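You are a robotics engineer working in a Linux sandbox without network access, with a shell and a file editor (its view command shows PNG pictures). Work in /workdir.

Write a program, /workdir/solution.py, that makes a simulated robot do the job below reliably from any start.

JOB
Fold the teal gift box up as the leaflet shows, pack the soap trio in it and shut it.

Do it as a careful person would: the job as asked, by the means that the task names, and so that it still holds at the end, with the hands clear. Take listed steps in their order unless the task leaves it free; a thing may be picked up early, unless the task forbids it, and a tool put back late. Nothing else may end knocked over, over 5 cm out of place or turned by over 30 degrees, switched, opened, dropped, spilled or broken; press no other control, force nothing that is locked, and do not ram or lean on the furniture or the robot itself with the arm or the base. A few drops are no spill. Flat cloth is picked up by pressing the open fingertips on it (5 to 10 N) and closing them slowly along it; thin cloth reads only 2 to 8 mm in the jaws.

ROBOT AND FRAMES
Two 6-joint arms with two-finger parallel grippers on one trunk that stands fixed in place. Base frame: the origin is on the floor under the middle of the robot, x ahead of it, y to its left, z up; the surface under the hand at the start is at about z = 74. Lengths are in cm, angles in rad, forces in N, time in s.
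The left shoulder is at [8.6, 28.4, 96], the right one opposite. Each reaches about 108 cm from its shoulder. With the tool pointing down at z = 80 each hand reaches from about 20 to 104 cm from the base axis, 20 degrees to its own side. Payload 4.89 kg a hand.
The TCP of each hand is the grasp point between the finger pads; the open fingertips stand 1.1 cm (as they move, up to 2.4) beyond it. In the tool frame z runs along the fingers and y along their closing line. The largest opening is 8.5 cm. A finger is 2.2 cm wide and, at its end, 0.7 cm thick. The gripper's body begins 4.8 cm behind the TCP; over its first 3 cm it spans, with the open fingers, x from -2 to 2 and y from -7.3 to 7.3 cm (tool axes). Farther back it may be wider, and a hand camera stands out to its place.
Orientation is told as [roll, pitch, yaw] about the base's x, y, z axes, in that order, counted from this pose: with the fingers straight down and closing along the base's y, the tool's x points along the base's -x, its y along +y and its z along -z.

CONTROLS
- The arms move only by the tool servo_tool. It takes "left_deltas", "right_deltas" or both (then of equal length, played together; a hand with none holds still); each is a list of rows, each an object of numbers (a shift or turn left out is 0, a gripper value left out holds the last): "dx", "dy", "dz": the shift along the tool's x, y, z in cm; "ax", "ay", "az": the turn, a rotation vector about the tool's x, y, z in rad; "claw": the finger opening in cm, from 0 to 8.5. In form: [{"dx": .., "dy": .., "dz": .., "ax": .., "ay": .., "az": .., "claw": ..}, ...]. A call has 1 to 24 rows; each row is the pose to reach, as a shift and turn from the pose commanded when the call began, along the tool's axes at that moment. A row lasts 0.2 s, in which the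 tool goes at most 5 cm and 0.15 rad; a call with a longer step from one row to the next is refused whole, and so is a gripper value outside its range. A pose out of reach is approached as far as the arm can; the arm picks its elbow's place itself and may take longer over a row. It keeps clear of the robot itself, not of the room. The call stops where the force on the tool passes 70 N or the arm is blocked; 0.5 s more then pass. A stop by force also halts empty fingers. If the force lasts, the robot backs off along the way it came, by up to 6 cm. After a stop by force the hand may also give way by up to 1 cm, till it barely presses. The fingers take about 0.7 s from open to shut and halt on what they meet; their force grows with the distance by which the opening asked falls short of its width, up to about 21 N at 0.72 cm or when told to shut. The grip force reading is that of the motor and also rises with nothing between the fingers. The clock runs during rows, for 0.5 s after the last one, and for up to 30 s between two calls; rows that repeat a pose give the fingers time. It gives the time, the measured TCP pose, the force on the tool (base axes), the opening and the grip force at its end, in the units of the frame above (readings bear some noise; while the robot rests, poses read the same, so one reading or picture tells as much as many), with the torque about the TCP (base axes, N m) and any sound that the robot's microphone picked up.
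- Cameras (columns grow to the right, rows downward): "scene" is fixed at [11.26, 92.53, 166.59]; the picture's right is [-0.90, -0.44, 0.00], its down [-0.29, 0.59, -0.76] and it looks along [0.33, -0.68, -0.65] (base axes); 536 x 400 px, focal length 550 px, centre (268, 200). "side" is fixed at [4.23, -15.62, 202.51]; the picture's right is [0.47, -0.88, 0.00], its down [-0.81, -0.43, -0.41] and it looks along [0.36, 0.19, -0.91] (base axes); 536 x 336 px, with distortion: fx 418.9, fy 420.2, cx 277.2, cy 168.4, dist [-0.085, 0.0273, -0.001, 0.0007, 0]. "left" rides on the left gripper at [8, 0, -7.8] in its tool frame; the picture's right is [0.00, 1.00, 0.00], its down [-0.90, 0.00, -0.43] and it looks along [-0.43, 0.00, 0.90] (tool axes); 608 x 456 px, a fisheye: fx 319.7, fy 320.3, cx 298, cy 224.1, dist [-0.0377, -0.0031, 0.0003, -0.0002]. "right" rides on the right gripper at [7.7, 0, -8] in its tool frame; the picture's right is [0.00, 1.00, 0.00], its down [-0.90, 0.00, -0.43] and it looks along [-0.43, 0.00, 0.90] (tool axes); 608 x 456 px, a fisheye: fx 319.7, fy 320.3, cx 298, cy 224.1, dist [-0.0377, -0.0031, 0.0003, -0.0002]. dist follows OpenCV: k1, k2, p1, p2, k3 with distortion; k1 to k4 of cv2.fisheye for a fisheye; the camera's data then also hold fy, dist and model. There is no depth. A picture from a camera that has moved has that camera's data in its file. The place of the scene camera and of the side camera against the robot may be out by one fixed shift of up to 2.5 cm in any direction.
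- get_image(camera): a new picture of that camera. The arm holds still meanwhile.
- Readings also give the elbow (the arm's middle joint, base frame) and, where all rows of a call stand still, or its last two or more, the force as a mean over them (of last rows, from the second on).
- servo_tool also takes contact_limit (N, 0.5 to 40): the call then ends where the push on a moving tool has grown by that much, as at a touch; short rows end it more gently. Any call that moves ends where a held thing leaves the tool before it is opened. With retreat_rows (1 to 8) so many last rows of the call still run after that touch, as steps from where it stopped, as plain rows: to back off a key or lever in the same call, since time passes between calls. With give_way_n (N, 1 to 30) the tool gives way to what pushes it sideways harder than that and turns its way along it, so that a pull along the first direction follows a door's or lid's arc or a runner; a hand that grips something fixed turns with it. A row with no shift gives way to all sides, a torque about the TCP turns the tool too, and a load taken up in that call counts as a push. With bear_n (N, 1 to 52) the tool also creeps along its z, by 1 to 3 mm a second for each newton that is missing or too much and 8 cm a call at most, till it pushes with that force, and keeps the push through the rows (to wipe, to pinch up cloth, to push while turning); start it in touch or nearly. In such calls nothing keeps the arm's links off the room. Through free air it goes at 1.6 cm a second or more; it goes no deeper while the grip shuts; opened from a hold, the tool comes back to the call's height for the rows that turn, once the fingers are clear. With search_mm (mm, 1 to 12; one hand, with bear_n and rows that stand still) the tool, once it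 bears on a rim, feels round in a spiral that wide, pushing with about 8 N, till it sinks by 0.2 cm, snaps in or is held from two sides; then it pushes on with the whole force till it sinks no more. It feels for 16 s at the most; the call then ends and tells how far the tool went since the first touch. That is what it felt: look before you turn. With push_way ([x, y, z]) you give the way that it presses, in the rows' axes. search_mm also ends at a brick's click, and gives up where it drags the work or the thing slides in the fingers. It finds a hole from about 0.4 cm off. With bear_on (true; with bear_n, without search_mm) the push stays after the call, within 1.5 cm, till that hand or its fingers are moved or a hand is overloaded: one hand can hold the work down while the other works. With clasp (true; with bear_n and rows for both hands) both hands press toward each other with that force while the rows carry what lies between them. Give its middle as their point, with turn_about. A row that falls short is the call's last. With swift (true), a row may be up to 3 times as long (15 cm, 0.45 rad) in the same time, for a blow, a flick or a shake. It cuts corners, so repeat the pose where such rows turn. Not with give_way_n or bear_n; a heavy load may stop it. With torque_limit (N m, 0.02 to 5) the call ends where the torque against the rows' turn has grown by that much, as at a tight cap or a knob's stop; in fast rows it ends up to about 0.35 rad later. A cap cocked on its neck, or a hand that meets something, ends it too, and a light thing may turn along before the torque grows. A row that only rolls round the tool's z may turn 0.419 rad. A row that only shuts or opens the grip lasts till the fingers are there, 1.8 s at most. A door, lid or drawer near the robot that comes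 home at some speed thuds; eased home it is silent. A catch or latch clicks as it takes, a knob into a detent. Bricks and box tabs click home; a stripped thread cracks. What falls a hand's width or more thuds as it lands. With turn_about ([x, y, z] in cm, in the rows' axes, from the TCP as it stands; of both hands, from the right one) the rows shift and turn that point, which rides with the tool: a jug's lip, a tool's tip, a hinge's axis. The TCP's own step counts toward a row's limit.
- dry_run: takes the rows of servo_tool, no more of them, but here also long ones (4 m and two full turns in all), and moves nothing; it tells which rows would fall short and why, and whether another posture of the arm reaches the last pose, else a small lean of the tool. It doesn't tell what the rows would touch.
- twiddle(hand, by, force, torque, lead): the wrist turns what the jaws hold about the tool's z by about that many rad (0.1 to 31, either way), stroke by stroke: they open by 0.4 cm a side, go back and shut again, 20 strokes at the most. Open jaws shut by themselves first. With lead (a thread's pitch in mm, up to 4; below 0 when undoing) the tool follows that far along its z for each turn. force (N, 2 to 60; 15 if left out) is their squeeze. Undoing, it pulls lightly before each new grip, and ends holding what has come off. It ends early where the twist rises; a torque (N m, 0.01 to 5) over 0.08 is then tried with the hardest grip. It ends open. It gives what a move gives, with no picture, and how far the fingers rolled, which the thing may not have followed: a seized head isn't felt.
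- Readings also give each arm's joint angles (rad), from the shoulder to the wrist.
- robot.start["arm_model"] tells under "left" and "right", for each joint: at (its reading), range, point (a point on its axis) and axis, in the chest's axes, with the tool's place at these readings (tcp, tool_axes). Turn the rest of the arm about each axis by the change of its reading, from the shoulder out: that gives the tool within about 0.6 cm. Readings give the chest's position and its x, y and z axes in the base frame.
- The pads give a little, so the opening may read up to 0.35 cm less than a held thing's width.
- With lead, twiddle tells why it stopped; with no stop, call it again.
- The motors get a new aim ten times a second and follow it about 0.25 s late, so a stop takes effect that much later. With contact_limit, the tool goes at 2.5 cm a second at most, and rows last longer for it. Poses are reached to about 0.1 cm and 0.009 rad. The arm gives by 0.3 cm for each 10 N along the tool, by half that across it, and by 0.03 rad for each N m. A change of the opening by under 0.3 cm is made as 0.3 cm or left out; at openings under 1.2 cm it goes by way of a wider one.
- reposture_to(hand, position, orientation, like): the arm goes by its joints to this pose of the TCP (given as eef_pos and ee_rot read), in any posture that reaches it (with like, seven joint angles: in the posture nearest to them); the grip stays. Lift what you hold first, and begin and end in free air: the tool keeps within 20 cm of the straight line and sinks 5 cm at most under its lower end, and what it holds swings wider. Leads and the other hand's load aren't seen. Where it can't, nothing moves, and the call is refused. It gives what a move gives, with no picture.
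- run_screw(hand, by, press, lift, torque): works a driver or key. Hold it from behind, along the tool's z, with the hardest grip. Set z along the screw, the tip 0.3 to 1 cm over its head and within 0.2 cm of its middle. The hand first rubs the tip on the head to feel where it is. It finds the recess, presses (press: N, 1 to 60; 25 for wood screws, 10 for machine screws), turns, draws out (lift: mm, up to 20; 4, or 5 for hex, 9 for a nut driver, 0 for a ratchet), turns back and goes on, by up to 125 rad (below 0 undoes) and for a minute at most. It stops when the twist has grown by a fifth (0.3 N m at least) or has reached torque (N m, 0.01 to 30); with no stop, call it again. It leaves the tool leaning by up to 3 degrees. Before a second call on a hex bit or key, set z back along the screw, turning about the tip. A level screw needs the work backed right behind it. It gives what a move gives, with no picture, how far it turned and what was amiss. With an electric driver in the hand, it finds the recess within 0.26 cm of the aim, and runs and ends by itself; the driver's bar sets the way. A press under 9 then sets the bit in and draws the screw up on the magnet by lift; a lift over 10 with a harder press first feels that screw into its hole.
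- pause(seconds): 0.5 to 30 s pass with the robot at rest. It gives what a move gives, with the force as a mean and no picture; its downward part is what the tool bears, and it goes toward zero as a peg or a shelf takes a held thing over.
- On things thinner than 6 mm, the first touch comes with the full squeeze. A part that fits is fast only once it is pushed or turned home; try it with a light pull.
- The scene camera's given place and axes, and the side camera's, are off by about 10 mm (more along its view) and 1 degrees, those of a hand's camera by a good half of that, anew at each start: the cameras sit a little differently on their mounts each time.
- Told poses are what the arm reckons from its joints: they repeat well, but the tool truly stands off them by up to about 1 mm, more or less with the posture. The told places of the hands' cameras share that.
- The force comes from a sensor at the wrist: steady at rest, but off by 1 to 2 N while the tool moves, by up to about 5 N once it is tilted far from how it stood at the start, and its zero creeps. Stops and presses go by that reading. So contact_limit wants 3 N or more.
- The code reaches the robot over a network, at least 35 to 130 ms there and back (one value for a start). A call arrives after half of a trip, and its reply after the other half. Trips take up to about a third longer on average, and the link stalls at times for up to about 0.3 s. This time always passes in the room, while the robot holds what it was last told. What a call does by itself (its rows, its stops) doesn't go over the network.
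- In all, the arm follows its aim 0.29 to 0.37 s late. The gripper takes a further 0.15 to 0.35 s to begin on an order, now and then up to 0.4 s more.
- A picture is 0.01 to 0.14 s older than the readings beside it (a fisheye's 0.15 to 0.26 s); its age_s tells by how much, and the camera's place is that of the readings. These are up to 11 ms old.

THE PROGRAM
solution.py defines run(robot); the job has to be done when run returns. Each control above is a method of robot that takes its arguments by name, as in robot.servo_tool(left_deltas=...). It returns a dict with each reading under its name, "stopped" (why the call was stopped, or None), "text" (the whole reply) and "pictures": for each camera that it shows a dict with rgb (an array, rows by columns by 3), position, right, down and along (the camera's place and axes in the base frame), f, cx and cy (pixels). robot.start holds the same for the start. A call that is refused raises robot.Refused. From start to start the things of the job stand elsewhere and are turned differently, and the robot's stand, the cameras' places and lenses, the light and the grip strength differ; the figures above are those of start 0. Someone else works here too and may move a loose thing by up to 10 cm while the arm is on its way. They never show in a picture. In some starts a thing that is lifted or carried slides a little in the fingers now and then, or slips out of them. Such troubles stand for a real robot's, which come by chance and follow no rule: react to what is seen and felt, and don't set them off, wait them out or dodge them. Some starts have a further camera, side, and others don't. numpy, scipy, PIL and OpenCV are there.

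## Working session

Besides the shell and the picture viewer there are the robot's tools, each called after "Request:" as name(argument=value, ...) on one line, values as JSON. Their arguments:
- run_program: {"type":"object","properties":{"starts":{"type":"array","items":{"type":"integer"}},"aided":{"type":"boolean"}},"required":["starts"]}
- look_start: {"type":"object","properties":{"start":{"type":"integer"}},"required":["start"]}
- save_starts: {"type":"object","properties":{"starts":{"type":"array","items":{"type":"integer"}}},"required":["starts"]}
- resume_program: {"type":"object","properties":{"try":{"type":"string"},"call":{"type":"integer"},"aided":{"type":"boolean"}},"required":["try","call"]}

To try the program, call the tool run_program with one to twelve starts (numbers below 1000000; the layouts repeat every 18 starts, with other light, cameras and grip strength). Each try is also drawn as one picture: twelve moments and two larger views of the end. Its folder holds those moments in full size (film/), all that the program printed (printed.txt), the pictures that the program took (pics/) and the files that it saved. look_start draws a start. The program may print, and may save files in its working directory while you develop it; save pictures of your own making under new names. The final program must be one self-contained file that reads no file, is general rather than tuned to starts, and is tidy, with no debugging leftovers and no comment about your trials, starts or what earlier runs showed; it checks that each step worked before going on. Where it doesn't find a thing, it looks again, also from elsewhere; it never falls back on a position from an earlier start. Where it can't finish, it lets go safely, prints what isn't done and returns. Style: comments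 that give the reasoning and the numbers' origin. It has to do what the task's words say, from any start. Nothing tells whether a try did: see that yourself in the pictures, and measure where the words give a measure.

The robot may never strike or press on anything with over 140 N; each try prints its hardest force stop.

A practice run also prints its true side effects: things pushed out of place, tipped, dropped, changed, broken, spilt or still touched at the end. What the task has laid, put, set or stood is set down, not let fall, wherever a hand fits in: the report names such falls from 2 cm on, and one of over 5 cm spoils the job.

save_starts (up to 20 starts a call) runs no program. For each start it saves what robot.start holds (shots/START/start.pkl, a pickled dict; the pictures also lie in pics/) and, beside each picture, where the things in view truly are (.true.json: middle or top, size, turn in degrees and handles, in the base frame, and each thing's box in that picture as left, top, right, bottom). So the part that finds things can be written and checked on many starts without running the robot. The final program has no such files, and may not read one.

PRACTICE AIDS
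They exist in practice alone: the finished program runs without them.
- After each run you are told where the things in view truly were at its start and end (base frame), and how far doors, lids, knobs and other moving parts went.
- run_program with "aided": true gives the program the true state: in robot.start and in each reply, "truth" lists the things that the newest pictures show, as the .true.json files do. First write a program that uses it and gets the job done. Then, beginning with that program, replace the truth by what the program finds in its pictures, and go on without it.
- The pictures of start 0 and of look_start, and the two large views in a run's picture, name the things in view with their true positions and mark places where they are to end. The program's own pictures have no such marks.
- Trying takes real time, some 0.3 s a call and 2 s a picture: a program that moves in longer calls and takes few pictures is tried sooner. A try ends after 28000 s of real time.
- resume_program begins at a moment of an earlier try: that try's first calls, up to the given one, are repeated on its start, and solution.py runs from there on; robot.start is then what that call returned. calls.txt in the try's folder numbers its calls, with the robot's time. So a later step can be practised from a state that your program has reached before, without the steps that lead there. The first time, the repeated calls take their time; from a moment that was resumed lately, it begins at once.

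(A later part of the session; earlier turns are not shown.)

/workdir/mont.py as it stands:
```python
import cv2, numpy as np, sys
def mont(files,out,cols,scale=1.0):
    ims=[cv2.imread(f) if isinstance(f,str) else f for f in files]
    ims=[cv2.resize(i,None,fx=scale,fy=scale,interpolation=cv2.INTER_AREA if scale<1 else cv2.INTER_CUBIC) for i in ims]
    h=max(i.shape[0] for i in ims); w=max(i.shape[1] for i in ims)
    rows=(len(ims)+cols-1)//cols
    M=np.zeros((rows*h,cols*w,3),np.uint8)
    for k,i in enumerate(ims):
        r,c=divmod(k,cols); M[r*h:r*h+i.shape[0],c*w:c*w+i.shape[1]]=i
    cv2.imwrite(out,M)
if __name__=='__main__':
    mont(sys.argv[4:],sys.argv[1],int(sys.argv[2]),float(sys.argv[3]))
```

Request:
run_program(starts=[400,401,402,403,404,405,406,407,408])

```text
start 400: the program ran to its end; ended at 847 s after 425 calls; force stops 0; side effects: none; picture: runs/084_start400/film.png
truly, at the start (base frame, cm): teal gift box middle [37.4, 13.7, 74.1], turned -102.0 degrees; soap trio middle [40.7, -26.1, 75.4], turned 121.0 degrees; teal gift box inside top [37.8, 13.6, 74.3], turned -102.0 degrees; teal gift box left lid wing middle [55.8, 20.1, 74.1], turned to 0.0 degrees (shut 90.0, open 0.0); teal gift box left back ear middle [47.8, 23.2, 74.1], turned to 0.0 degrees (shut 90.0, open 0.0); teal gift box right lid wing middle [51.5, 0.3, 74.1], turned to 0.0 degrees (shut 90.0, open 0.0); teal gift box left inner wall middle [41.2, 31.2, 74.1], turned to 0.0 degrees (shut 90.0, open 0.0); teal gift box left wall top middle [40.6, 28.3, 74.1], turned to 0.0 degrees (shut 90.0, open 0.0); teal gift box left outer wall middle [40.0, 25.4, 74.1], turned to -0.0 degrees (shut 90.0, open 0.0); teal gift box right back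 ear middle [43.0, 0.8, 74.1], turned to 0.0 degrees (shut 90.0, open 0.0); leaflet middle [86.0, 3.6, 87.3], turned -92.0 degrees; teal gift box tuck flap middle [61.1, 8.6, 74.1], turned to -0.0 degrees (shut 90.0, open 0.0); teal gift box lid middle [53.5, 10.2, 74.1], turned to -0.0 degrees (shut 90.0, open 0.0); teal gift box back wall middle [45.6, 11.9, 74.1], turned to -0.0 degrees (shut 90.0, open 0.0); teal gift box right inner wall middle [33.7, -3.8, 74.1], turned to 0.0 degrees (shut 90.0, open 0.0); teal gift box left front ear middle [31.9, 26.6, 74.1], turned to -0.0 degrees (shut 90.0, open 0.0)
truly, at the end (base frame, cm): teal gift box middle [44.0, 0.9, 74.1], turned -87.0 degrees; soap trio middle [43.9, 0.9, 75.7], turned 93.0 degrees; teal gift box inside top [44.4, 0.9, 74.3], turned -87.0 degrees; teal gift box left wall top middle [43.6, 9.9, 79.4], turned to 94.8 degrees (shut 90.0, open 0.0); teal gift box right wall top middle [44.5, -8.1, 79.4], turned to 94.9 degrees (shut 90.0, open 0.0); teal gift box left outer wall middle [43.6, 10.3, 76.8], turned to 89.5 degrees (shut 90.0, open 0.0); teal gift box left front ear middle [40.4, 9.8, 76.7], turned to 89.5 degrees (shut 90.0, open 0.0); teal gift box right outer wall middle [44.5, -8.4, 76.8], turned to 89.5 degrees (shut 90.0, open 0.0); teal gift box right front ear middle [41.3, -8.2, 76.7], turned to 89.5 degrees (shut 90.0, open 0.0); teal gift box left inner wall middle [43.6, 9.6, 76.8], turned to 85.5 degrees (shut 90.0, open 0.0); teal gift box left lid wing middle [43.7, 8.8, 77.3], turned to 101.0 degrees (shut 90.0, open 0.0); teal gift box right lid wing middle [44.4, -7.1, 77.3], turned to 95.9 degrees (shut 90.0, open 0.0); teal gift box right inner wall middle [44.5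, -7.7, 76.8], turned to 85.4 degrees (shut 90.0, open 0.0); teal gift box left back ear middle [46.7, 10.1, 76.6], turned to 89.5 degrees (shut 90.0, open 0.0); teal gift box right back ear middle [47.6, -7.9, 76.6], turned to 89.5 degrees (shut 90.0, open 0.0); teal gift box lid middle [44.1, 0.9, 79.2], turned to 91.2 degrees (shut 90.0, open 0.0)
truly, parts that move: teal gift box left lid wing turns from 90 (shut) to 0 (open) degrees: 0 at the start, 0 to 172 on the way, 101 at the end; teal gift box left back ear turns from 90 (shut) to 0 (open) degrees: 0 at the start, -55.6 to 156.9 on the way, 89.5 at the end; teal gift box right lid wing turns from 90 (shut) to 0 (open) degrees: 0 at the start, 0 to 164.3 on the way, 95.9 at the end; teal gift box left inner wall turns from 90 (shut) to 0 (open) degrees: 0 at the start, -17 to 107.2 on the way, 85.5 at the end; teal gift box left wall top turns from 90 (shut) to 0 (open) degrees: 0 at the start, -0.4 to 121.7 on the way, 94.8 at the end; teal gift box left outer wall turns from 90 (shut) to 0 (open) degrees: -0 at the start, -0.9 to 90.4 on the way, 89.5 at the end; teal gift box right back ear turns from 90 (shut) to 0 (open) degrees: 0 at the start, -55.6 to 152.8 on the way, 89.5 at the end; teal gift box tuck flap turns from 90 (shut) to 0 (open) degrees: -0 at the start, -28.5 to 118.7 on the way, 88.3 at the end
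The box is folded, packed and shut.

start 401: the program ran to its end; ended at 846 s after 436 calls; force stops 0; side effects: none; picture: runs/084_start401/film.png
truly, at the start (base frame, cm): teal gift box middle [33.2, 17.2, 74.1], turned -87.0 degrees; soap trio middle [31.6, -17.4, 75.4], turned -171.0 degrees; teal gift box inside top [33.6, 17.2, 74.3], turned -87.0 degrees; teal gift box right lid wing middle [50.3, 8.0, 74.1], turned to 0.0 degrees (shut 90.0, open 0.0); leaflet middle [76.7, 8.9, 87.3], turned -91.0 degrees; teal gift box right back ear middle [42.0, 6.2, 74.1], turned to 0.0 degrees (shut 90.0, open 0.0); teal gift box left lid wing middle [49.2, 28.2, 74.1], turned to 0.0 degrees (shut 90.0, open 0.0); teal gift box right inner wall middle [34.2, -0.7, 74.1], turned to 0.0 degrees (shut 90.0, open 0.0); teal gift box right wall top middle [34.0, 2.2, 74.1], turned to 0.0 degrees (shut 90.0, open 0.0); teal gift box left back ear middle [40.7, 29.1, 74.1], turned to 0.0 degrees (shut 90.0, open 0.0); teal gift box right outer wall middle [33.9, 5.2, 74.1], turned to -0.0 degrees (shut 90.0, open 0.0); teal gift box tuck flap middle [57.4, 18.5, 74.1], turned to -0.0 degrees (shut 90.0, open 0.0); teal gift box lid middle [49.6, 18.1, 74.1], turned to -0.0 degrees (shut 90.0, open 0.0); teal gift box left inner wall middle [32.2, 35.1, 74.1], turned to 0.0 degrees (shut 90.0, open 0.0); teal gift box back wall middle [41.5, 17.6, 74.1], turned to -0.0 degrees (shut 90.0, open 0.0); teal gift box left wall top middle [32.4, 32.1, 74.1], turned to 0.0 degrees (shut 90.0, open 0.0)
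truly, at the end (base frame, cm): teal gift box middle [40.9, 0.2, 74.1], turned -91.0 degrees; soap trio middle [40.4, 0.3, 75.7], turned -91.0 degrees; teal gift box inside top [41.3, 0.2, 74.3], turned -91.0 degrees; teal gift box right wall top middle [40.8, -8.8, 79.4], turned to 94.8 degrees (shut 90.0, open 0.0); teal gift box left wall top middle [41.0, 9.3, 79.4], turned to 94.9 degrees (shut 90.0, open 0.0); teal gift box right outer wall middle [40.8, -9.1, 76.8], turned to 89.5 degrees (shut 90.0, open 0.0); teal gift box left outer wall middle [41.1, 9.6, 76.8], turned to 89.5 degrees (shut 90.0, open 0.0); teal gift box left front ear middle [37.8, 9.3, 76.7], turned to 89.5 degrees (shut 90.0, open 0.0); teal gift box right front ear middle [37.6, -8.7, 76.7], turned to 89.5 degrees (shut 90.0, open 0.0); teal gift box right lid wing middle [40.8, -7.7, 77.3], turned to 97.1 degrees (shut 90.0, open 0.0); teal gift box right inner wall middle [40.8, -8.5, 76.8], turned to 85.6 degrees (shut 90.0, open 0.0); teal gift box left inner wall middle [41.0, 8.9, 76.8], turned to 85.5 degrees (shut 90.0, open 0.0); teal gift box left lid wing middle [41.0, 8.1, 77.3], turned to 100.9 degrees (shut 90.0, open 0.0); teal gift box right back ear middle [43.9, -8.8, 76.6], turned to 89.5 degrees (shut 90.0, open 0.0); teal gift box left back ear middle [44.2, 9.2, 76.6], turned to 89.5 degrees (shut 90.0, open 0.0); teal gift box lid middle [41.0, 0.2, 79.2], turned to 91.0 degrees (shut 90.0, open 0.0)
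truly, parts that move: teal gift box right lid wing turns from 90 (shut) to 0 (open) degrees: 0 at the start, 0 to 166.5 on the way, 97.1 at the end; teal gift box right back ear turns from 90 (shut) to 0 (open) degrees: 0 at the start, -47.8 to 154.3 on the way, 89.5 at the end; teal gift box left lid wing turns from 90 (shut) to 0 (open) degrees: 0 at the start, 0 to 172 on the way, 100.9 at the end; teal gift box right inner wall turns from 90 (shut) to 0 (open) degrees: 0 at the start, -13.6 to 108.2 on the way, 85.6 at the end; teal gift box right wall top turns from 90 (shut) to 0 (open) degrees: 0 at the start, -0.3 to 117.5 on the way, 94.8 at the end; teal gift box left back ear turns from 90 (shut) to 0 (open) degrees: 0 at the start, -47.8 to 156 on the way, 89.5 at the end; teal gift box right outer wall turns from 90 (shut) to 0 (open) degrees: -0 at the start, -0.2 to 90 on the way, 89.5 at the end; teal gift box tuck flap turns from 90 (shut) to 0 (open) degrees: -0 at the start, -25.8 to 118.3 on the way, 88.5 at the end
The box is folded, packed and shut.

start 402: the program ran to its end; ended at 986 s after 491 calls; force stops 0; side effects: none; picture: runs/084_start402/film.png
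truly, at the start (base frame, cm): teal gift box middle [77.3, 11.3, 74.1], turned -69.0 degrees; soap trio middle [81.0, -21.4, 75.4], turned -41.0 degrees; teal gift box inside top [77.6, 11.5, 74.3], turned -69.0 degrees; teal gift box left inner wall middle [70.9, 28.1, 74.1], turned to 0.0 degrees (shut 90.0, open 0.0); teal gift box left wall top middle [71.9, 25.3, 74.1], turned to 0.0 degrees (shut 90.0, open 0.0); teal gift box left outer wall middle [73.0, 22.5, 74.1], turned to -0.0 degrees (shut 90.0, open 0.0); teal gift box left back ear middle [80.8, 24.9, 74.1], turned to 0.0 degrees (shut 90.0, open 0.0); teal gift box left front ear middle [65.6, 19.1, 74.1], turned to -0.0 degrees (shut 90.0, open 0.0); teal gift box left lid wing middle [89.2, 26.7, 74.1], turned to 0.0 degrees (shut 90.0, open 0.0); teal gift box right front ear middle [73.7, -2.3, 74.1], turned to -0.0 degrees (shut 90.0, open 0.0); teal gift box back wall middle [85.0, 14.3, 74.1], turned to -0.0 degrees (shut 90.0, open 0.0); teal gift box front wall middle [69.5, 8.4, 74.1], turned to 0.0 degrees (shut 90.0, open 0.0); teal gift box lid middle [92.6, 17.2, 74.1], turned to -0.0 degrees (shut 90.0, open 0.0); teal gift box right inner wall middle [83.6, -5.4, 74.1], turned to 0.0 degrees (shut 90.0, open 0.0); teal gift box right wall top middle [82.6, -2.7, 74.1], turned to 0.0 degrees (shut 90.0, open 0.0); teal gift box right outer wall middle [81.5, 0.1, 74.1], turned to -0.0 degrees (shut 90.0, open 0.0)
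truly, at the end (base frame, cm): teal gift box middle [66.4, -2.9, 74.1], turned -92.0 degrees; soap trio middle [66.3, -3.1, 75.7], turned 89.0 degrees; teal gift box inside top [66.8, -3.0, 74.3], turned -92.0 degrees; teal gift box right wall top middle [66.1, -12.0, 79.4], turned to 94.4 degrees (shut 90.0, open 0.0); teal gift box left wall top middle [66.8, 6.1, 79.4], turned to 94.7 degrees (shut 90.0, open 0.0); teal gift box right outer wall middle [66.1, -12.3, 76.8], turned to 89.5 degrees (shut 90.0, open 0.0); teal gift box left outer wall middle [66.8, 6.4, 76.8], turned to 89.5 degrees (shut 90.0, open 0.0); teal gift box right front ear middle [62.9, -11.8, 76.7], turned to 89.5 degrees (shut 90.0, open 0.0); teal gift box left front ear middle [63.6, 6.2, 76.7], turned to 89.5 degrees (shut 90.0, open 0.0); teal gift box right inner wall middle [66.1, -11.6, 76.8], turned to 86.0 degrees (shut 90.0, open 0.0); teal gift box right lid wing middle [66.2, -10.9, 77.3], turned to 98.4 degrees (shut 90.0, open 0.0); teal gift box left inner wall middle [66.8, 5.7, 76.8], turned to 85.7 degrees (shut 90.0, open 0.0); teal gift box left lid wing middle [66.7, 4.9, 77.3], turned to 101.0 degrees (shut 90.0, open 0.0); teal gift box left back ear middle [69.9, 5.9, 76.6], turned to 89.5 degrees (shut 90.0, open 0.0); teal gift box right back ear middle [69.2, -12.1, 76.6], turned to 89.5 degrees (shut 90.0, open 0.0); teal gift box lid middle [66.5, -2.9, 79.2], turned to 91.1 degrees (shut 90.0, open 0.0)
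truly, parts that move: teal gift box left inner wall turns from 90 (shut) to 0 (open) degrees: 0 at the start, -16.9 to 107.8 on the way, 85.7 at the end; teal gift box left wall top turns from 90 (shut) to 0 (open) degrees: 0 at the start, -0.4 to 121.1 on the way, 94.7 at the end; teal gift box left outer wall turns from 90 (shut) to 0 (open) degrees: -0 at the start, -5.8 to 90.4 on the way, 89.5 at the end; teal gift box left back ear turns from 90 (shut) to 0 (open) degrees: 0 at the start, -37.6 to 155.3 on the way, 89.5 at the end; teal gift box left front ear turns from 90 (shut) to 0 (open) degrees: -0 at the start, -41.1 to 153.1 on the way, 89.5 at the end; teal gift box left lid wing turns from 90 (shut) to 0 (open) degrees: 0 at the start, 0 to 172 on the way, 101 at the end; teal gift box right front ear turns from 90 (shut) to 0 (open) degrees: -0 at the start, -41.1 to 155.3 on the way, 89.5 at the end; teal gift box back wall turns from 90 (shut) to 0 (open) degrees: -0 at the start, -0 to 150.5 on the way, 91.4 at the end
The box is folded, packed and shut.

start 403: the program ran to its end; ended at 905 s after 455 calls; force stops 0; side effects: none; picture: runs/084_start403/film.png
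truly, at the start (base frame, cm): teal gift box middle [42.8, 21.1, 74.1], turned -15.0 degrees; soap trio middle [34.3, -10.8, 75.4], turned -141.0 degrees; teal gift box inside top [42.9, 21.5, 74.3], turned -15.0 degrees; leaflet middle [74.7, 9.3, 87.3], turned -87.0 degrees; teal gift box right front ear middle [51.7, 10.2, 74.1], turned to -0.0 degrees (shut 90.0, open 0.0); teal gift box right inner wall middle [60.1, 16.4, 74.1], turned to 0.0 degrees (shut 90.0, open 0.0); teal gift box tuck flap middle [49.0, 44.5, 74.1], turned to -0.0 degrees (shut 90.0, open 0.0); teal gift box right wall top middle [57.2, 17.2, 74.1], turned to 0.0 degrees (shut 90.0, open 0.0); teal gift box right outer wall middle [54.3, 18.0, 74.1], turned to -0.0 degrees (shut 90.0, open 0.0); teal gift box front wall middle [40.6, 13.1, 74.1], turned to 0.0 degrees (shut 90.0, open 0.0); teal gift box lid middle [47.0, 37.0, 74.1], turned to -0.0 degrees (shut 90.0, open 0.0); teal gift box right lid wing middle [56.8, 34.5, 74.1], turned to 0.0 degrees (shut 90.0, open 0.0); teal gift box left lid wing middle [37.3, 39.7, 74.1], turned to 0.0 degrees (shut 90.0, open 0.0); teal gift box right back ear middle [55.9, 26.0, 74.1], turned to 0.0 degrees (shut 90.0, open 0.0); teal gift box back wall middle [44.9, 29.1, 74.1], turned to -0.0 degrees (shut 90.0, open 0.0); teal gift box left back ear middle [33.8, 32.0, 74.1], turned to 0.0 degrees (shut 90.0, open 0.0)
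truly, at the end (base frame, cm): teal gift box middle [41.1, 0.0, 74.1], turned -92.0 degrees; soap trio middle [40.8, 0.0, 75.7], turned -92.0 degrees; teal gift box inside top [41.5, 0.0, 74.3], turned -92.0 degrees; teal gift box left wall top middle [41.4, 9.0, 79.4], turned to 94.7 degrees (shut 90.0, open 0.0); teal gift box right wall top middle [40.7, -9.0, 79.4], turned to 94.3 degrees (shut 90.0, open 0.0); teal gift box left outer wall middle [41.4, 9.3, 76.8], turned to 89.5 degrees (shut 90.0, open 0.0); teal gift box right outer wall middle [40.7, -9.4, 76.8], turned to 89.5 degrees (shut 90.0, open 0.0); teal gift box left front ear middle [38.2, 9.1, 76.7], turned to 89.5 degrees (shut 90.0, open 0.0); teal gift box right front ear middle [37.5, -8.9, 76.7], turned to 89.5 degrees (shut 90.0, open 0.0); teal gift box left inner wall middle [41.4, 8.7, 76.8], turned to 85.6 degrees (shut 90.0, open 0.0); teal gift box left lid wing middle [41.4, 7.8, 77.3], turned to 101.0 degrees (shut 90.0, open 0.0); teal gift box right lid wing middle [40.7, -8.0, 77.3], turned to 97.6 degrees (shut 90.0, open 0.0); teal gift box right inner wall middle [40.7, -8.7, 76.8], turned to 86.0 degrees (shut 90.0, open 0.0); teal gift box left back ear middle [44.5, 8.9, 76.6], turned to 89.5 degrees (shut 90.0, open 0.0); teal gift box right back ear middle [43.8, -9.1, 76.6], turned to 89.5 degrees (shut 90.0, open 0.0); teal gift box lid middle [41.1, 0.0, 79.2], turned to 91.1 degrees (shut 90.0, open 0.0)
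truly, parts that move: teal gift box right front ear turns from 90 (shut) to 0 (open) degrees: -0 at the start, -42.5 to 153.6 on the way, 89.5 at the end; teal gift box right inner wall turns from 90 (shut) to 0 (open) degrees: 0 at the start, -6.5 to 108.4 on the way, 86 at the end; teal gift box tuck flap turns from 90 (shut) to 0 (open) degrees: -0 at the start, -27.7 to 119 on the way, 88.5 at the end; teal gift box right wall top turns from 90 (shut) to 0 (open) degrees: 0 at the start, -0.3 to 110.5 on the way, 94.3 at the end; teal gift box right outer wall turns from 90 (shut) to 0 (open) degrees: -0 at the start, -0.1 to 90.2 on the way, 89.5 at the end; teal gift box front wall turns from 90 (shut) to 0 (open) degrees: 0 at the start, 0 to 150.1 on the way, 89.1 at the end; teal gift box lid turns from 90 (shut) to 0 (open) degrees: -0 at the start, -43.8 to 91.1 on the way, 91.1 at the end; teal gift box right lid wing turns from 90 (shut) to 0 (open) degrees: 0 at the start, 0 to 167 on the way, 97.6 at the end
The box is folded, packed and shut.

start 404: the program ran to its end; ended at 870 s after 446 calls; force stops 0; side effects: none; picture: runs/084_start404/film.png
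truly, at the start (base frame, cm): teal gift box middle [67.3, 10.7, 74.1], turned -133.0 degrees; soap trio middle [62.0, -16.8, 75.4], turned -141.0 degrees; teal gift box inside top [67.6, 10.4, 74.3], turned -133.0 degrees; teal gift box right inner wall middle [55.1, -2.4, 74.1], turned to 0.0 degrees (shut 90.0, open 0.0); teal gift box right wall top middle [57.1, -0.3, 74.1], turned to 0.0 degrees (shut 90.0, open 0.0); teal gift box right back ear middle [65.5, -3.3, 74.1], turned to 0.0 degrees (shut 90.0, open 0.0); teal gift box right outer wall middle [59.2, 1.9, 74.1], turned to -0.0 degrees (shut 90.0, open 0.0); teal gift box right lid wing middle [72.6, -8.0, 74.1], turned to 0.0 degrees (shut 90.0, open 0.0); teal gift box right front ear middle [53.5, 7.8, 74.1], turned to -0.0 degrees (shut 90.0, open 0.0); teal gift box front wall middle [61.3, 16.3, 74.1], turned to 0.0 degrees (shut 90.0, open 0.0); teal gift box left front ear middle [69.1, 24.7, 74.1], turned to -0.0 degrees (shut 90.0, open 0.0); teal gift box back wall middle [73.4, 5.0, 74.1], turned to -0.0 degrees (shut 90.0, open 0.0); teal gift box lid middle [79.4, -0.5, 74.1], turned to -0.0 degrees (shut 90.0, open 0.0); teal gift box tuck flap middle [85.1, -5.8, 74.1], turned to -0.0 degrees (shut 90.0, open 0.0); teal gift box left outer wall middle [75.5, 19.5, 74.1], turned to -0.0 degrees (shut 90.0, open 0.0); teal gift box left wall top middle [77.5, 21.7, 74.1], turned to 0.0 degrees (shut 90.0, open 0.0)
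truly, at the end (base frame, cm): teal gift box middle [54.9, -2.0, 74.1], turned -94.0 degrees; soap trio middle [54.7, -2.1, 75.7], turned -94.0 degrees; teal gift box inside top [55.3, -2.0, 74.3], turned -94.0 degrees; teal gift box left wall top middle [55.6, 7.0, 79.4], turned to 94.6 degrees (shut 90.0, open 0.0); teal gift box right wall top middle [54.2, -11.0, 79.4], turned to 91.4 degrees (shut 90.0, open 0.0); teal gift box left outer wall middle [55.6, 7.3, 76.8], turned to 89.5 degrees (shut 90.0, open 0.0); teal gift box left front ear middle [52.4, 7.3, 76.7], turned to 89.5 degrees (shut 90.0, open 0.0); teal gift box right outer wall middle [54.2, -11.3, 76.8], turned to 89.5 degrees (shut 90.0, open 0.0); teal gift box right front ear middle [51.0, -10.7, 76.7], turned to 89.5 degrees (shut 90.0, open 0.0); teal gift box left inner wall middle [55.6, 6.7, 76.8], turned to 85.7 degrees (shut 90.0, open 0.0); teal gift box left lid wing middle [55.5, 5.8, 77.3], turned to 101.0 degrees (shut 90.0, open 0.0); teal gift box right inner wall middle [54.2, -10.6, 76.8], turned to 88.7 degrees (shut 90.0, open 0.0); teal gift box right lid wing middle [54.3, -9.9, 77.3], turned to 96.7 degrees (shut 90.0, open 0.0); teal gift box left back ear middle [58.7, 6.8, 76.6], turned to 89.5 degrees (shut 90.0, open 0.0); teal gift box right back ear middle [57.3, -11.2, 76.6], turned to 89.5 degrees (shut 90.0, open 0.0); teal gift box lid middle [54.9, -2.0, 79.2], turned to 91.2 degrees (shut 90.0, open 0.0)
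truly, parts that move: teal gift box right inner wall turns from 90 (shut) to 0 (open) degrees: 0 at the start, -3.3 to 108.8 on the way, 88.7 at the end; teal gift box right wall top turns from 90 (shut) to 0 (open) degrees: 0 at the start, -0.3 to 107.9 on the way, 91.4 at the end; teal gift box right back ear turns from 90 (shut) to 0 (open) degrees: 0 at the start, -31.9 to 155.9 on the way, 89.5 at the end; teal gift box right outer wall turns from 90 (shut) to 0 (open) degrees: -0 at the start, -0.1 to 90.2 on the way, 89.5 at the end; teal gift box right lid wing turns from 90 (shut) to 0 (open) degrees: 0 at the start, 0 to 165.5 on the way, 96.7 at the end; teal gift box right front ear turns from 90 (shut) to 0 (open) degrees: -0 at the start, -52.7 to 154.9 on the way, 89.5 at the end; teal gift box front wall turns from 90 (shut) to 0 (open) degrees: 0 at the start, 0 to 152.9 on the way, 89.3 at the end; teal gift box left front ear turns from 90 (shut) to 0 (open) degrees: -0 at the start, -52.7 to 156.4 on the way, 89.5 at the end
The box is folded, packed and shut.

start 405: the program ran to its end; ended at 888 s after 442 calls; force stops 0; side effects: none; picture: runs/084_start405/film.png
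truly, at the start (base frame, cm): teal gift box middle [36.3, 21.9, 74.1], turned -64.0 degrees; soap trio middle [41.3, -13.3, 75.4], turned -110.0 degrees; teal gift box inside top [36.7, 22.1, 74.3], turned -64.0 degrees; teal gift box left lid wing middle [46.8, 38.3, 74.1], turned to 0.0 degrees (shut 90.0, open 0.0); teal gift box left back ear middle [38.6, 35.8, 74.1], turned to 0.0 degrees (shut 90.0, open 0.0); teal gift box lid middle [51.1, 29.1, 74.1], turned to -0.0 degrees (shut 90.0, open 0.0); teal gift box tuck flap middle [58.1, 32.5, 74.1], turned to -0.0 degrees (shut 90.0, open 0.0); teal gift box left wall top middle [29.8, 35.4, 74.1], turned to 0.0 degrees (shut 90.0, open 0.0); teal gift box back wall middle [43.8, 25.6, 74.1], turned to -0.0 degrees (shut 90.0, open 0.0); teal gift box left inner wall middle [28.5, 38.1, 74.1], turned to 0.0 degrees (shut 90.0, open 0.0); teal gift box left outer wall middle [31.1, 32.7, 74.1], turned to -0.0 degrees (shut 90.0, open 0.0); teal gift box right inner wall middle [44.2, 5.8, 74.1], turned to 0.0 degrees (shut 90.0, open 0.0); teal gift box right wall top middle [42.9, 8.5, 74.1], turned to 0.0 degrees (shut 90.0, open 0.0); leaflet middle [75.9, 16.0, 87.3], turned -97.0 degrees; teal gift box right lid wing middle [55.6, 20.1, 74.1], turned to 0.0 degrees (shut 90.0, open 0.0); teal gift box right outer wall middle [41.6, 11.2, 74.1], turned to -0.0 degrees (shut 90.0, open 0.0)
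truly, at the end (base frame, cm): teal gift box middle [40.3, 0.6, 74.1], turned -93.0 degrees; soap trio middle [39.8, 0.6, 75.7], turned -93.0 degrees; teal gift box inside top [40.7, 0.5, 74.3], turned -93.0 degrees; teal gift box right wall top middle [39.9, -8.5, 79.4], turned to 94.6 degrees (shut 90.0, open 0.0); teal gift box left wall top middle [40.7, 9.6, 79.4], turned to 94.7 degrees (shut 90.0, open 0.0); teal gift box right outer wall middle [39.9, -8.8, 76.8], turned to 89.5 degrees (shut 90.0, open 0.0); teal gift box left outer wall middle [40.7, 9.9, 76.8], turned to 89.5 degrees (shut 90.0, open 0.0); teal gift box right front ear middle [36.7, -8.3, 76.7], turned to 89.5 degrees (shut 90.0, open 0.0); teal gift box left front ear middle [37.5, 9.7, 76.7], turned to 89.5 degrees (shut 90.0, open 0.0); teal gift box right lid wing middle [39.9, -7.5, 77.3], turned to 95.0 degrees (shut 90.0, open 0.0); teal gift box right inner wall middle [39.9, -8.1, 76.8], turned to 85.8 degrees (shut 90.0, open 0.0); teal gift box left inner wall middle [40.7, 9.2, 76.8], turned to 85.6 degrees (shut 90.0, open 0.0); teal gift box left lid wing middle [40.7, 8.4, 77.3], turned to 101.0 degrees (shut 90.0, open 0.0); teal gift box right back ear middle [43.0, -8.6, 76.6], turned to 89.5 degrees (shut 90.0, open 0.0); teal gift box left back ear middle [43.8, 9.4, 76.6], turned to 89.5 degrees (shut 90.0, open 0.0); teal gift box lid middle [40.3, 0.5, 79.2], turned to 91.2 degrees (shut 90.0, open 0.0)
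truly, parts that move: teal gift box left lid wing turns from 90 (shut) to 0 (open) degrees: 0 at the start, 0 to 172 on the way, 101 at the end; teal gift box left back ear turns from 90 (shut) to 0 (open) degrees: 0 at the start, -56.3 to 154.8 on the way, 89.5 at the end; teal gift box lid turns from 90 (shut) to 0 (open) degrees: -0 at the start, -46 to 91.2 on the way, 91.2 at the end; teal gift box tuck flap turns from 90 (shut) to 0 (open) degrees: -0 at the start, -27.6 to 119.1 on the way, 88.3 at the end; teal gift box left wall top turns from 90 (shut) to 0 (open) degrees: 0 at the start, -0.4 to 117.7 on the way, 94.7 at the end; teal gift box back wall turns from 90 (shut) to 0 (open) degrees: -0 at the start, -0 to 155.4 on the way, 91.4 at the end; teal gift box left inner wall turns from 90 (shut) to 0 (open) degrees: 0 at the start, -13.7 to 107.1 on the way, 85.6 at the end; teal gift box left outer wall turns from 90 (shut) to 0 (open) degrees: -0 at the start, -2.7 to 90.4 on the way, 89.5 at the end
The box is folded, packed and shut.

start 406: the program ran to its end; ended at 886 s after 434 calls; force stops 0; side effects: none; picture: runs/084_start406/film.png
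truly, at the start (base frame, cm): teal gift box middle [37.4, 15.5, 74.1], turned -50.0 degrees; soap trio middle [28.7, -15.0, 75.4], turned -106.0 degrees; teal gift box inside top [37.8, 15.7, 74.3], turned -50.0 degrees; teal gift box right inner wall middle [48.9, 1.7, 74.1], turned to 0.0 degrees (shut 90.0, open 0.0); teal gift box right wall top middle [47.0, 3.9, 74.1], turned to 0.0 degrees (shut 90.0, open 0.0); teal gift box right outer wall middle [45.1, 6.2, 74.1], turned to -0.0 degrees (shut 90.0, open 0.0); teal gift box tuck flap middle [56.1, 30.9, 74.1], turned to -0.0 degrees (shut 90.0, open 0.0); teal gift box right front ear middle [38.5, 1.4, 74.1], turned to -0.0 degrees (shut 90.0, open 0.0); teal gift box left lid wing middle [43.8, 33.8, 74.1], turned to 0.0 degrees (shut 90.0, open 0.0); teal gift box right back ear middle [51.1, 11.8, 74.1], turned to 0.0 degrees (shut 90.0, open 0.0); leaflet middle [76.7, 13.0, 87.3], turned -92.0 degrees; teal gift box lid middle [50.1, 25.9, 74.1], turned to -0.0 degrees (shut 90.0, open 0.0); teal gift box right lid wing middle [56.7, 18.2, 74.1], turned to 0.0 degrees (shut 90.0, open 0.0); teal gift box left back ear middle [36.4, 29.5, 74.1], turned to 0.0 degrees (shut 90.0, open 0.0); teal gift box front wall middle [31.1, 10.2, 74.1], turned to 0.0 degrees (shut 90.0, open 0.0); teal gift box back wall middle [43.9, 20.8, 74.1], turned to -0.0 degrees (shut 90.0, open 0.0)
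truly, at the end (base frame, cm): teal gift box middle [41.1, -0.2, 74.1], turned -95.0 degrees; soap trio middle [40.6, 0.0, 75.7], turned -95.0 degrees; teal gift box inside top [41.5, -0.2, 74.3], turned -95.0 degrees; teal gift box left wall top middle [41.9, 8.8, 79.5], turned to 85.0 degrees (shut 90.0, open 0.0); teal gift box right wall top middle [40.3, -9.1, 79.4], turned to 94.6 degrees (shut 90.0, open 0.0); teal gift box left outer wall middle [41.9, 9.2, 76.8], turned to 89.5 degrees (shut 90.0, open 0.0); teal gift box right outer wall middle [40.3, -9.5, 76.8], turned to 89.5 degrees (shut 90.0, open 0.0); teal gift box left front ear middle [38.7, 9.1, 76.7], turned to 89.5 degrees (shut 90.0, open 0.0); teal gift box right front ear middle [37.1, -8.8, 76.7], turned to 89.5 degrees (shut 90.0, open 0.0); teal gift box left inner wall middle [41.9, 8.4, 76.9], turned to 94.2 degrees (shut 90.0, open 0.0); teal gift box right lid wing middle [40.4, -8.2, 77.3], turned to 94.8 degrees (shut 90.0, open 0.0); teal gift box left lid wing middle [41.8, 7.6, 77.3], turned to 100.9 degrees (shut 90.0, open 0.0); teal gift box right inner wall middle [40.3, -8.8, 76.8], turned to 85.8 degrees (shut 90.0, open 0.0); teal gift box left back ear middle [45.0, 8.5, 76.6], turned to 89.5 degrees (shut 90.0, open 0.0); teal gift box right back ear middle [43.4, -9.4, 76.6], turned to 89.5 degrees (shut 90.0, open 0.0); teal gift box lid middle [41.2, -0.2, 79.2], turned to 91.2 degrees (shut 90.0, open 0.0)
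truly, parts that move: teal gift box right inner wall turns from 90 (shut) to 0 (open) degrees: 0 at the start, -12 to 107.9 on the way, 85.8 at the end; teal gift box right wall top turns from 90 (shut) to 0 (open) degrees: 0 at the start, -0.3 to 116.2 on the way, 94.6 at the end; teal gift box right outer wall turns from 90 (shut) to 0 (open) degrees: -0 at the start, -0.4 to 90.4 on the way, 89.5 at the end; teal gift box tuck flap turns from 90 (shut) to 0 (open) degrees: -0 at the start, -25.6 to 118.7 on the way, 88.3 at the end; teal gift box right front ear turns from 90 (shut) to 0 (open) degrees: -0 at the start, -50.8 to 156.7 on the way, 89.5 at the end; teal gift box left lid wing turns from 90 (shut) to 0 (open) degrees: 0 at the start, 0 to 172 on the way, 100.9 at the end; teal gift box right back ear turns from 90 (shut) to 0 (open) degrees: 0 at the start, -53 to 155.5 on the way, 89.5 at the end; teal gift box lid turns from 90 (shut) to 0 (open) degrees: -0 at the start, -44.5 to 91.2 on the way, 91.2 at the end
The box is folded, packed and shut.

start 407: the program ran to its end; ended at 882 s after 431 calls; force stops 0; side effects: none; picture: runs/084_start407/film.png
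truly, at the start (base frame, cm): teal gift box middle [31.5, 12.4, 74.1], turned -97.0 degrees; soap trio middle [41.8, -17.0, 75.4], turned 92.0 degrees; teal gift box inside top [31.9, 12.3, 74.3], turned -97.0 degrees; leaflet middle [72.3, 18.8, 87.3], turned -79.0 degrees; teal gift box right lid wing middle [46.7, 0.4, 74.1], turned to 0.0 degrees (shut 90.0, open 0.0); teal gift box left lid wing middle [49.2, 20.4, 74.1], turned to 0.0 degrees (shut 90.0, open 0.0); teal gift box left back ear middle [41.0, 22.8, 74.1], turned to 0.0 degrees (shut 90.0, open 0.0); teal gift box tuck flap middle [55.5, 9.5, 74.1], turned to -0.0 degrees (shut 90.0, open 0.0); teal gift box right back ear middle [38.2, 0.0, 74.1], turned to 0.0 degrees (shut 90.0, open 0.0); teal gift box lid middle [47.8, 10.4, 74.1], turned to -0.0 degrees (shut 90.0, open 0.0); teal gift box left inner wall middle [33.7, 30.2, 74.1], turned to 0.0 degrees (shut 90.0, open 0.0); teal gift box right inner wall middle [29.3, -5.4, 74.1], turned to 0.0 degrees (shut 90.0, open 0.0); teal gift box left wall top middle [33.3, 27.3, 74.1], turned to 0.0 degrees (shut 90.0, open 0.0); teal gift box back wall middle [39.8, 11.4, 74.1], turned to -0.0 degrees (shut 90.0, open 0.0); teal gift box right wall top middle [29.7, -2.5, 74.1], turned to 0.0 degrees (shut 90.0, open 0.0); teal gift box left outer wall middle [32.9, 24.3, 74.1], turned to -0.0 degrees (shut 90.0, open 0.0)
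truly, at the end (base frame, cm): teal gift box middle [40.5, 0.1, 74.1], turned -96.0 degrees; teal gift box right wall top middle [39.7, -8.9, 79.4], turned to 94.9 degrees (shut 90.0, open 0.0); teal gift box left wall top middle [41.4, 9.1, 79.4], turned to 94.9 degrees (shut 90.0, open 0.0); teal gift box right outer wall middle [39.6, -9.2, 76.8], turned to 89.5 degrees (shut 90.0, open 0.0); teal gift box right front ear middle [36.5, -8.5, 76.7], turned to 89.5 degrees (shut 90.0, open 0.0); teal gift box left outer wall middle [41.5, 9.4, 76.8], turned to 89.5 degrees (shut 90.0, open 0.0); teal gift box left front ear middle [38.2, 9.4, 76.7], turned to 89.5 degrees (shut 90.0, open 0.0); teal gift box right lid wing middle [39.8, -7.9, 77.3], turned to 95.7 degrees (shut 90.0, open 0.0); teal gift box right inner wall middle [39.7, -8.5, 76.8], turned to 85.5 degrees (shut 90.0, open 0.0); teal gift box left inner wall middle [41.4, 8.8, 76.8], turned to 85.5 degrees (shut 90.0, open 0.0); teal gift box left lid wing middle [41.3, 7.9, 77.3], turned to 100.9 degrees (shut 90.0, open 0.0); teal gift box right back ear middle [42.8, -9.2, 76.6], turned to 89.5 degrees (shut 90.0, open 0.0); teal gift box left back ear middle [44.5, 8.8, 76.6], turned to 89.5 degrees (shut 90.0, open 0.0); teal gift box lid middle [40.6, 0.1, 79.2], turned to 91.1 degrees (shut 90.0, open 0.0); teal gift box front wall middle [34.9, 0.7, 76.8], turned to 89.2 degrees (shut 90.0, open 0.0); teal gift box tuck flap middle [35.2, 0.6, 76.7], turned to 88.4 degrees (shut 90.0, open 0.0)
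truly, parts that move: teal gift box right lid wing turns from 90 (shut) to 0 (open) degrees: 0 at the start, 0 to 163.8 on the way, 95.7 at the end; teal gift box left lid wing turns from 90 (shut) to 0 (open) degrees: 0 at the start, 0 to 172 on the way, 100.9 at the end; teal gift box left back ear turns from 90 (shut) to 0 (open) degrees: 0 at the start, -49.4 to 154.6 on the way, 89.5 at the end; teal gift box tuck flap turns from 90 (shut) to 0 (open) degrees: -0 at the start, -25.8 to 118.9 on the way, 88.4 at the end; teal gift box right back ear turns from 90 (shut) to 0 (open) degrees: 0 at the start, -49.4 to 153.4 on the way, 89.5 at the end; teal gift box lid turns from 90 (shut) to 0 (open) degrees: -0 at the start, -45.2 to 91.1 on the way, 91.1 at the end; teal gift box left inner wall turns from 90 (shut) to 0 (open) degrees: 0 at the start, -15.7 to 107 on the way, 85.5 at the end; teal gift box right inner wall turns from 90 (shut) to 0 (open) degrees: 0 at the start, -21.9 to 108.2 on the way, 85.5 at the end
The box is folded, packed and shut.

start 408: the program ran to its end; ended at 828 s after 428 calls; force stops 0; side effects: none; picture: runs/084_start408/film.png
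truly, at the start (base frame, cm): teal gift box middle [39.0, 10.3, 74.1], turned -74.0 degrees; soap trio middle [53.6, -15.5, 75.4], turned -149.0 degrees; teal gift box inside top [39.4, 10.4, 74.3], turned -74.0 degrees; leaflet middle [85.1, 19.0, 87.3], turned -83.0 degrees; teal gift box tuck flap middle [62.3, 16.8, 74.1], turned to -0.0 degrees (shut 90.0, open 0.0); teal gift box left lid wing middle [52.2, 24.5, 74.1], turned to 0.0 degrees (shut 90.0, open 0.0); teal gift box lid middle [54.8, 14.7, 74.1], turned to -0.0 degrees (shut 90.0, open 0.0); teal gift box right inner wall middle [43.9, -7.0, 74.1], turned to 0.0 degrees (shut 90.0, open 0.0); teal gift box left back ear middle [43.8, 23.5, 74.1], turned to 0.0 degrees (shut 90.0, open 0.0); teal gift box right lid wing middle [57.7, 5.0, 74.1], turned to 0.0 degrees (shut 90.0, open 0.0); teal gift box back wall middle [47.0, 12.5, 74.1], turned to -0.0 degrees (shut 90.0, open 0.0); teal gift box right wall top middle [43.1, -4.2, 74.1], turned to 0.0 degrees (shut 90.0, open 0.0); teal gift box right back ear middle [50.0, 1.4, 74.1], turned to 0.0 degrees (shut 90.0, open 0.0); teal gift box right outer wall middle [42.3, -1.3, 74.1], turned to -0.0 degrees (shut 90.0, open 0.0)
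truly, at the end (base frame, cm): teal gift box middle [43.3, 2.0, 74.1], turned -92.0 degrees; soap trio middle [43.2, 2.0, 75.7], turned -92.0 degrees; teal gift box right wall top middle [42.9, -7.0, 79.4], turned to 94.6 degrees (shut 90.0, open 0.0); teal gift box left wall top middle [43.7, 11.1, 79.4], turned to 93.9 degrees (shut 90.0, open 0.0); teal gift box right outer wall middle [42.9, -7.3, 76.8], turned to 89.5 degrees (shut 90.0, open 0.0); teal gift box left outer wall middle [43.7, 11.4, 76.8], turned to 89.5 degrees (shut 90.0, open 0.0); teal gift box left front ear middle [40.5, 11.2, 76.7], turned to 89.5 degrees (shut 90.0, open 0.0); teal gift box right inner wall middle [42.9, -6.6, 76.8], turned to 85.8 degrees (shut 90.0, open 0.0); teal gift box right lid wing middle [43.0, -5.9, 77.3], turned to 97.9 degrees (shut 90.0, open 0.0); teal gift box left inner wall middle [43.7, 10.7, 76.8], turned to 86.5 degrees (shut 90.0, open 0.0); teal gift box left lid wing middle [43.6, 9.9, 77.3], turned to 100.9 degrees (shut 90.0, open 0.0); teal gift box left back ear middle [46.8, 10.9, 76.6], turned to 89.5 degrees (shut 90.0, open 0.0); teal gift box lid middle [43.3, 2.0, 79.2], turned to 91.1 degrees (shut 90.0, open 0.0); teal gift box front wall middle [37.6, 2.3, 76.8], turned to 89.1 degrees (shut 90.0, open 0.0); teal gift box tuck flap middle [37.9, 2.3, 76.7], turned to 88.4 degrees (shut 90.0, open 0.0); teal gift box back wall middle [48.9, 1.8, 76.8], turned to 91.3 degrees (shut 90.0, open 0.0)
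truly, parts that move: teal gift box tuck flap turns from 90 (shut) to 0 (open) degrees: -0 at the start, -28.2 to 118.8 on the way, 88.4 at the end; teal gift box left lid wing turns from 90 (shut) to 0 (open) degrees: 0 at the start, 0 to 172 on the way, 100.9 at the end; teal gift box lid turns from 90 (shut) to 0 (open) degrees: -0 at the start, -44.5 to 91.1 on the way, 91.1 at the end; teal gift box right inner wall turns from 90 (shut) to 0 (open) degrees: 0 at the start, -14.1 to 108.6 on the way, 85.8 at the end; teal gift box left back ear turns from 90 (shut) to 0 (open) degrees: 0 at the start, -50.2 to 153.7 on the way, 89.5 at the end; teal gift box right lid wing turns from 90 (shut) to 0 (open) degrees: 0 at the start, 0 to 167.2 on the way, 97.9 at the end; teal gift box back wall turns from 90 (shut) to 0 (open) degrees: -0 at the start, -0 to 153.7 on the way, 91.3 at the end; teal gift box right wall top turns from 90 (shut) to 0 (open) degrees: 0 at the start, -0.4 to 121.7 on the way, 94.6 at the end
The box is folded, packed and shut.
```

```bash
cd /workdir; ls runs/084_start407/pics/*.png | tail -14; F=$(ls runs/084_start407/pics/*right*.png | tail -6); python3 mont.py v/a.png 3 0.7 $F
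```

```text
runs/084_start407/pics/404_right.png
runs/084_start407/pics/411_right.png
runs/084_start407/pics/423_left.png
runs/084_start407/pics/426_right.png
runs/084_start407/pics/432_right.png
runs/084_start407/pics/441_left.png
runs/084_start407/pics/443_right.png
runs/084_start407/pics/450_left.png
runs/084_start407/pics/459_left.png
runs/084_start407/pics/461_right.png
runs/084_start407/pics/476_left.png
runs/084_start407/pics/478_right.png
runs/084_start407/pics/481_left.png
runs/084_start407/pics/483_right.png
```

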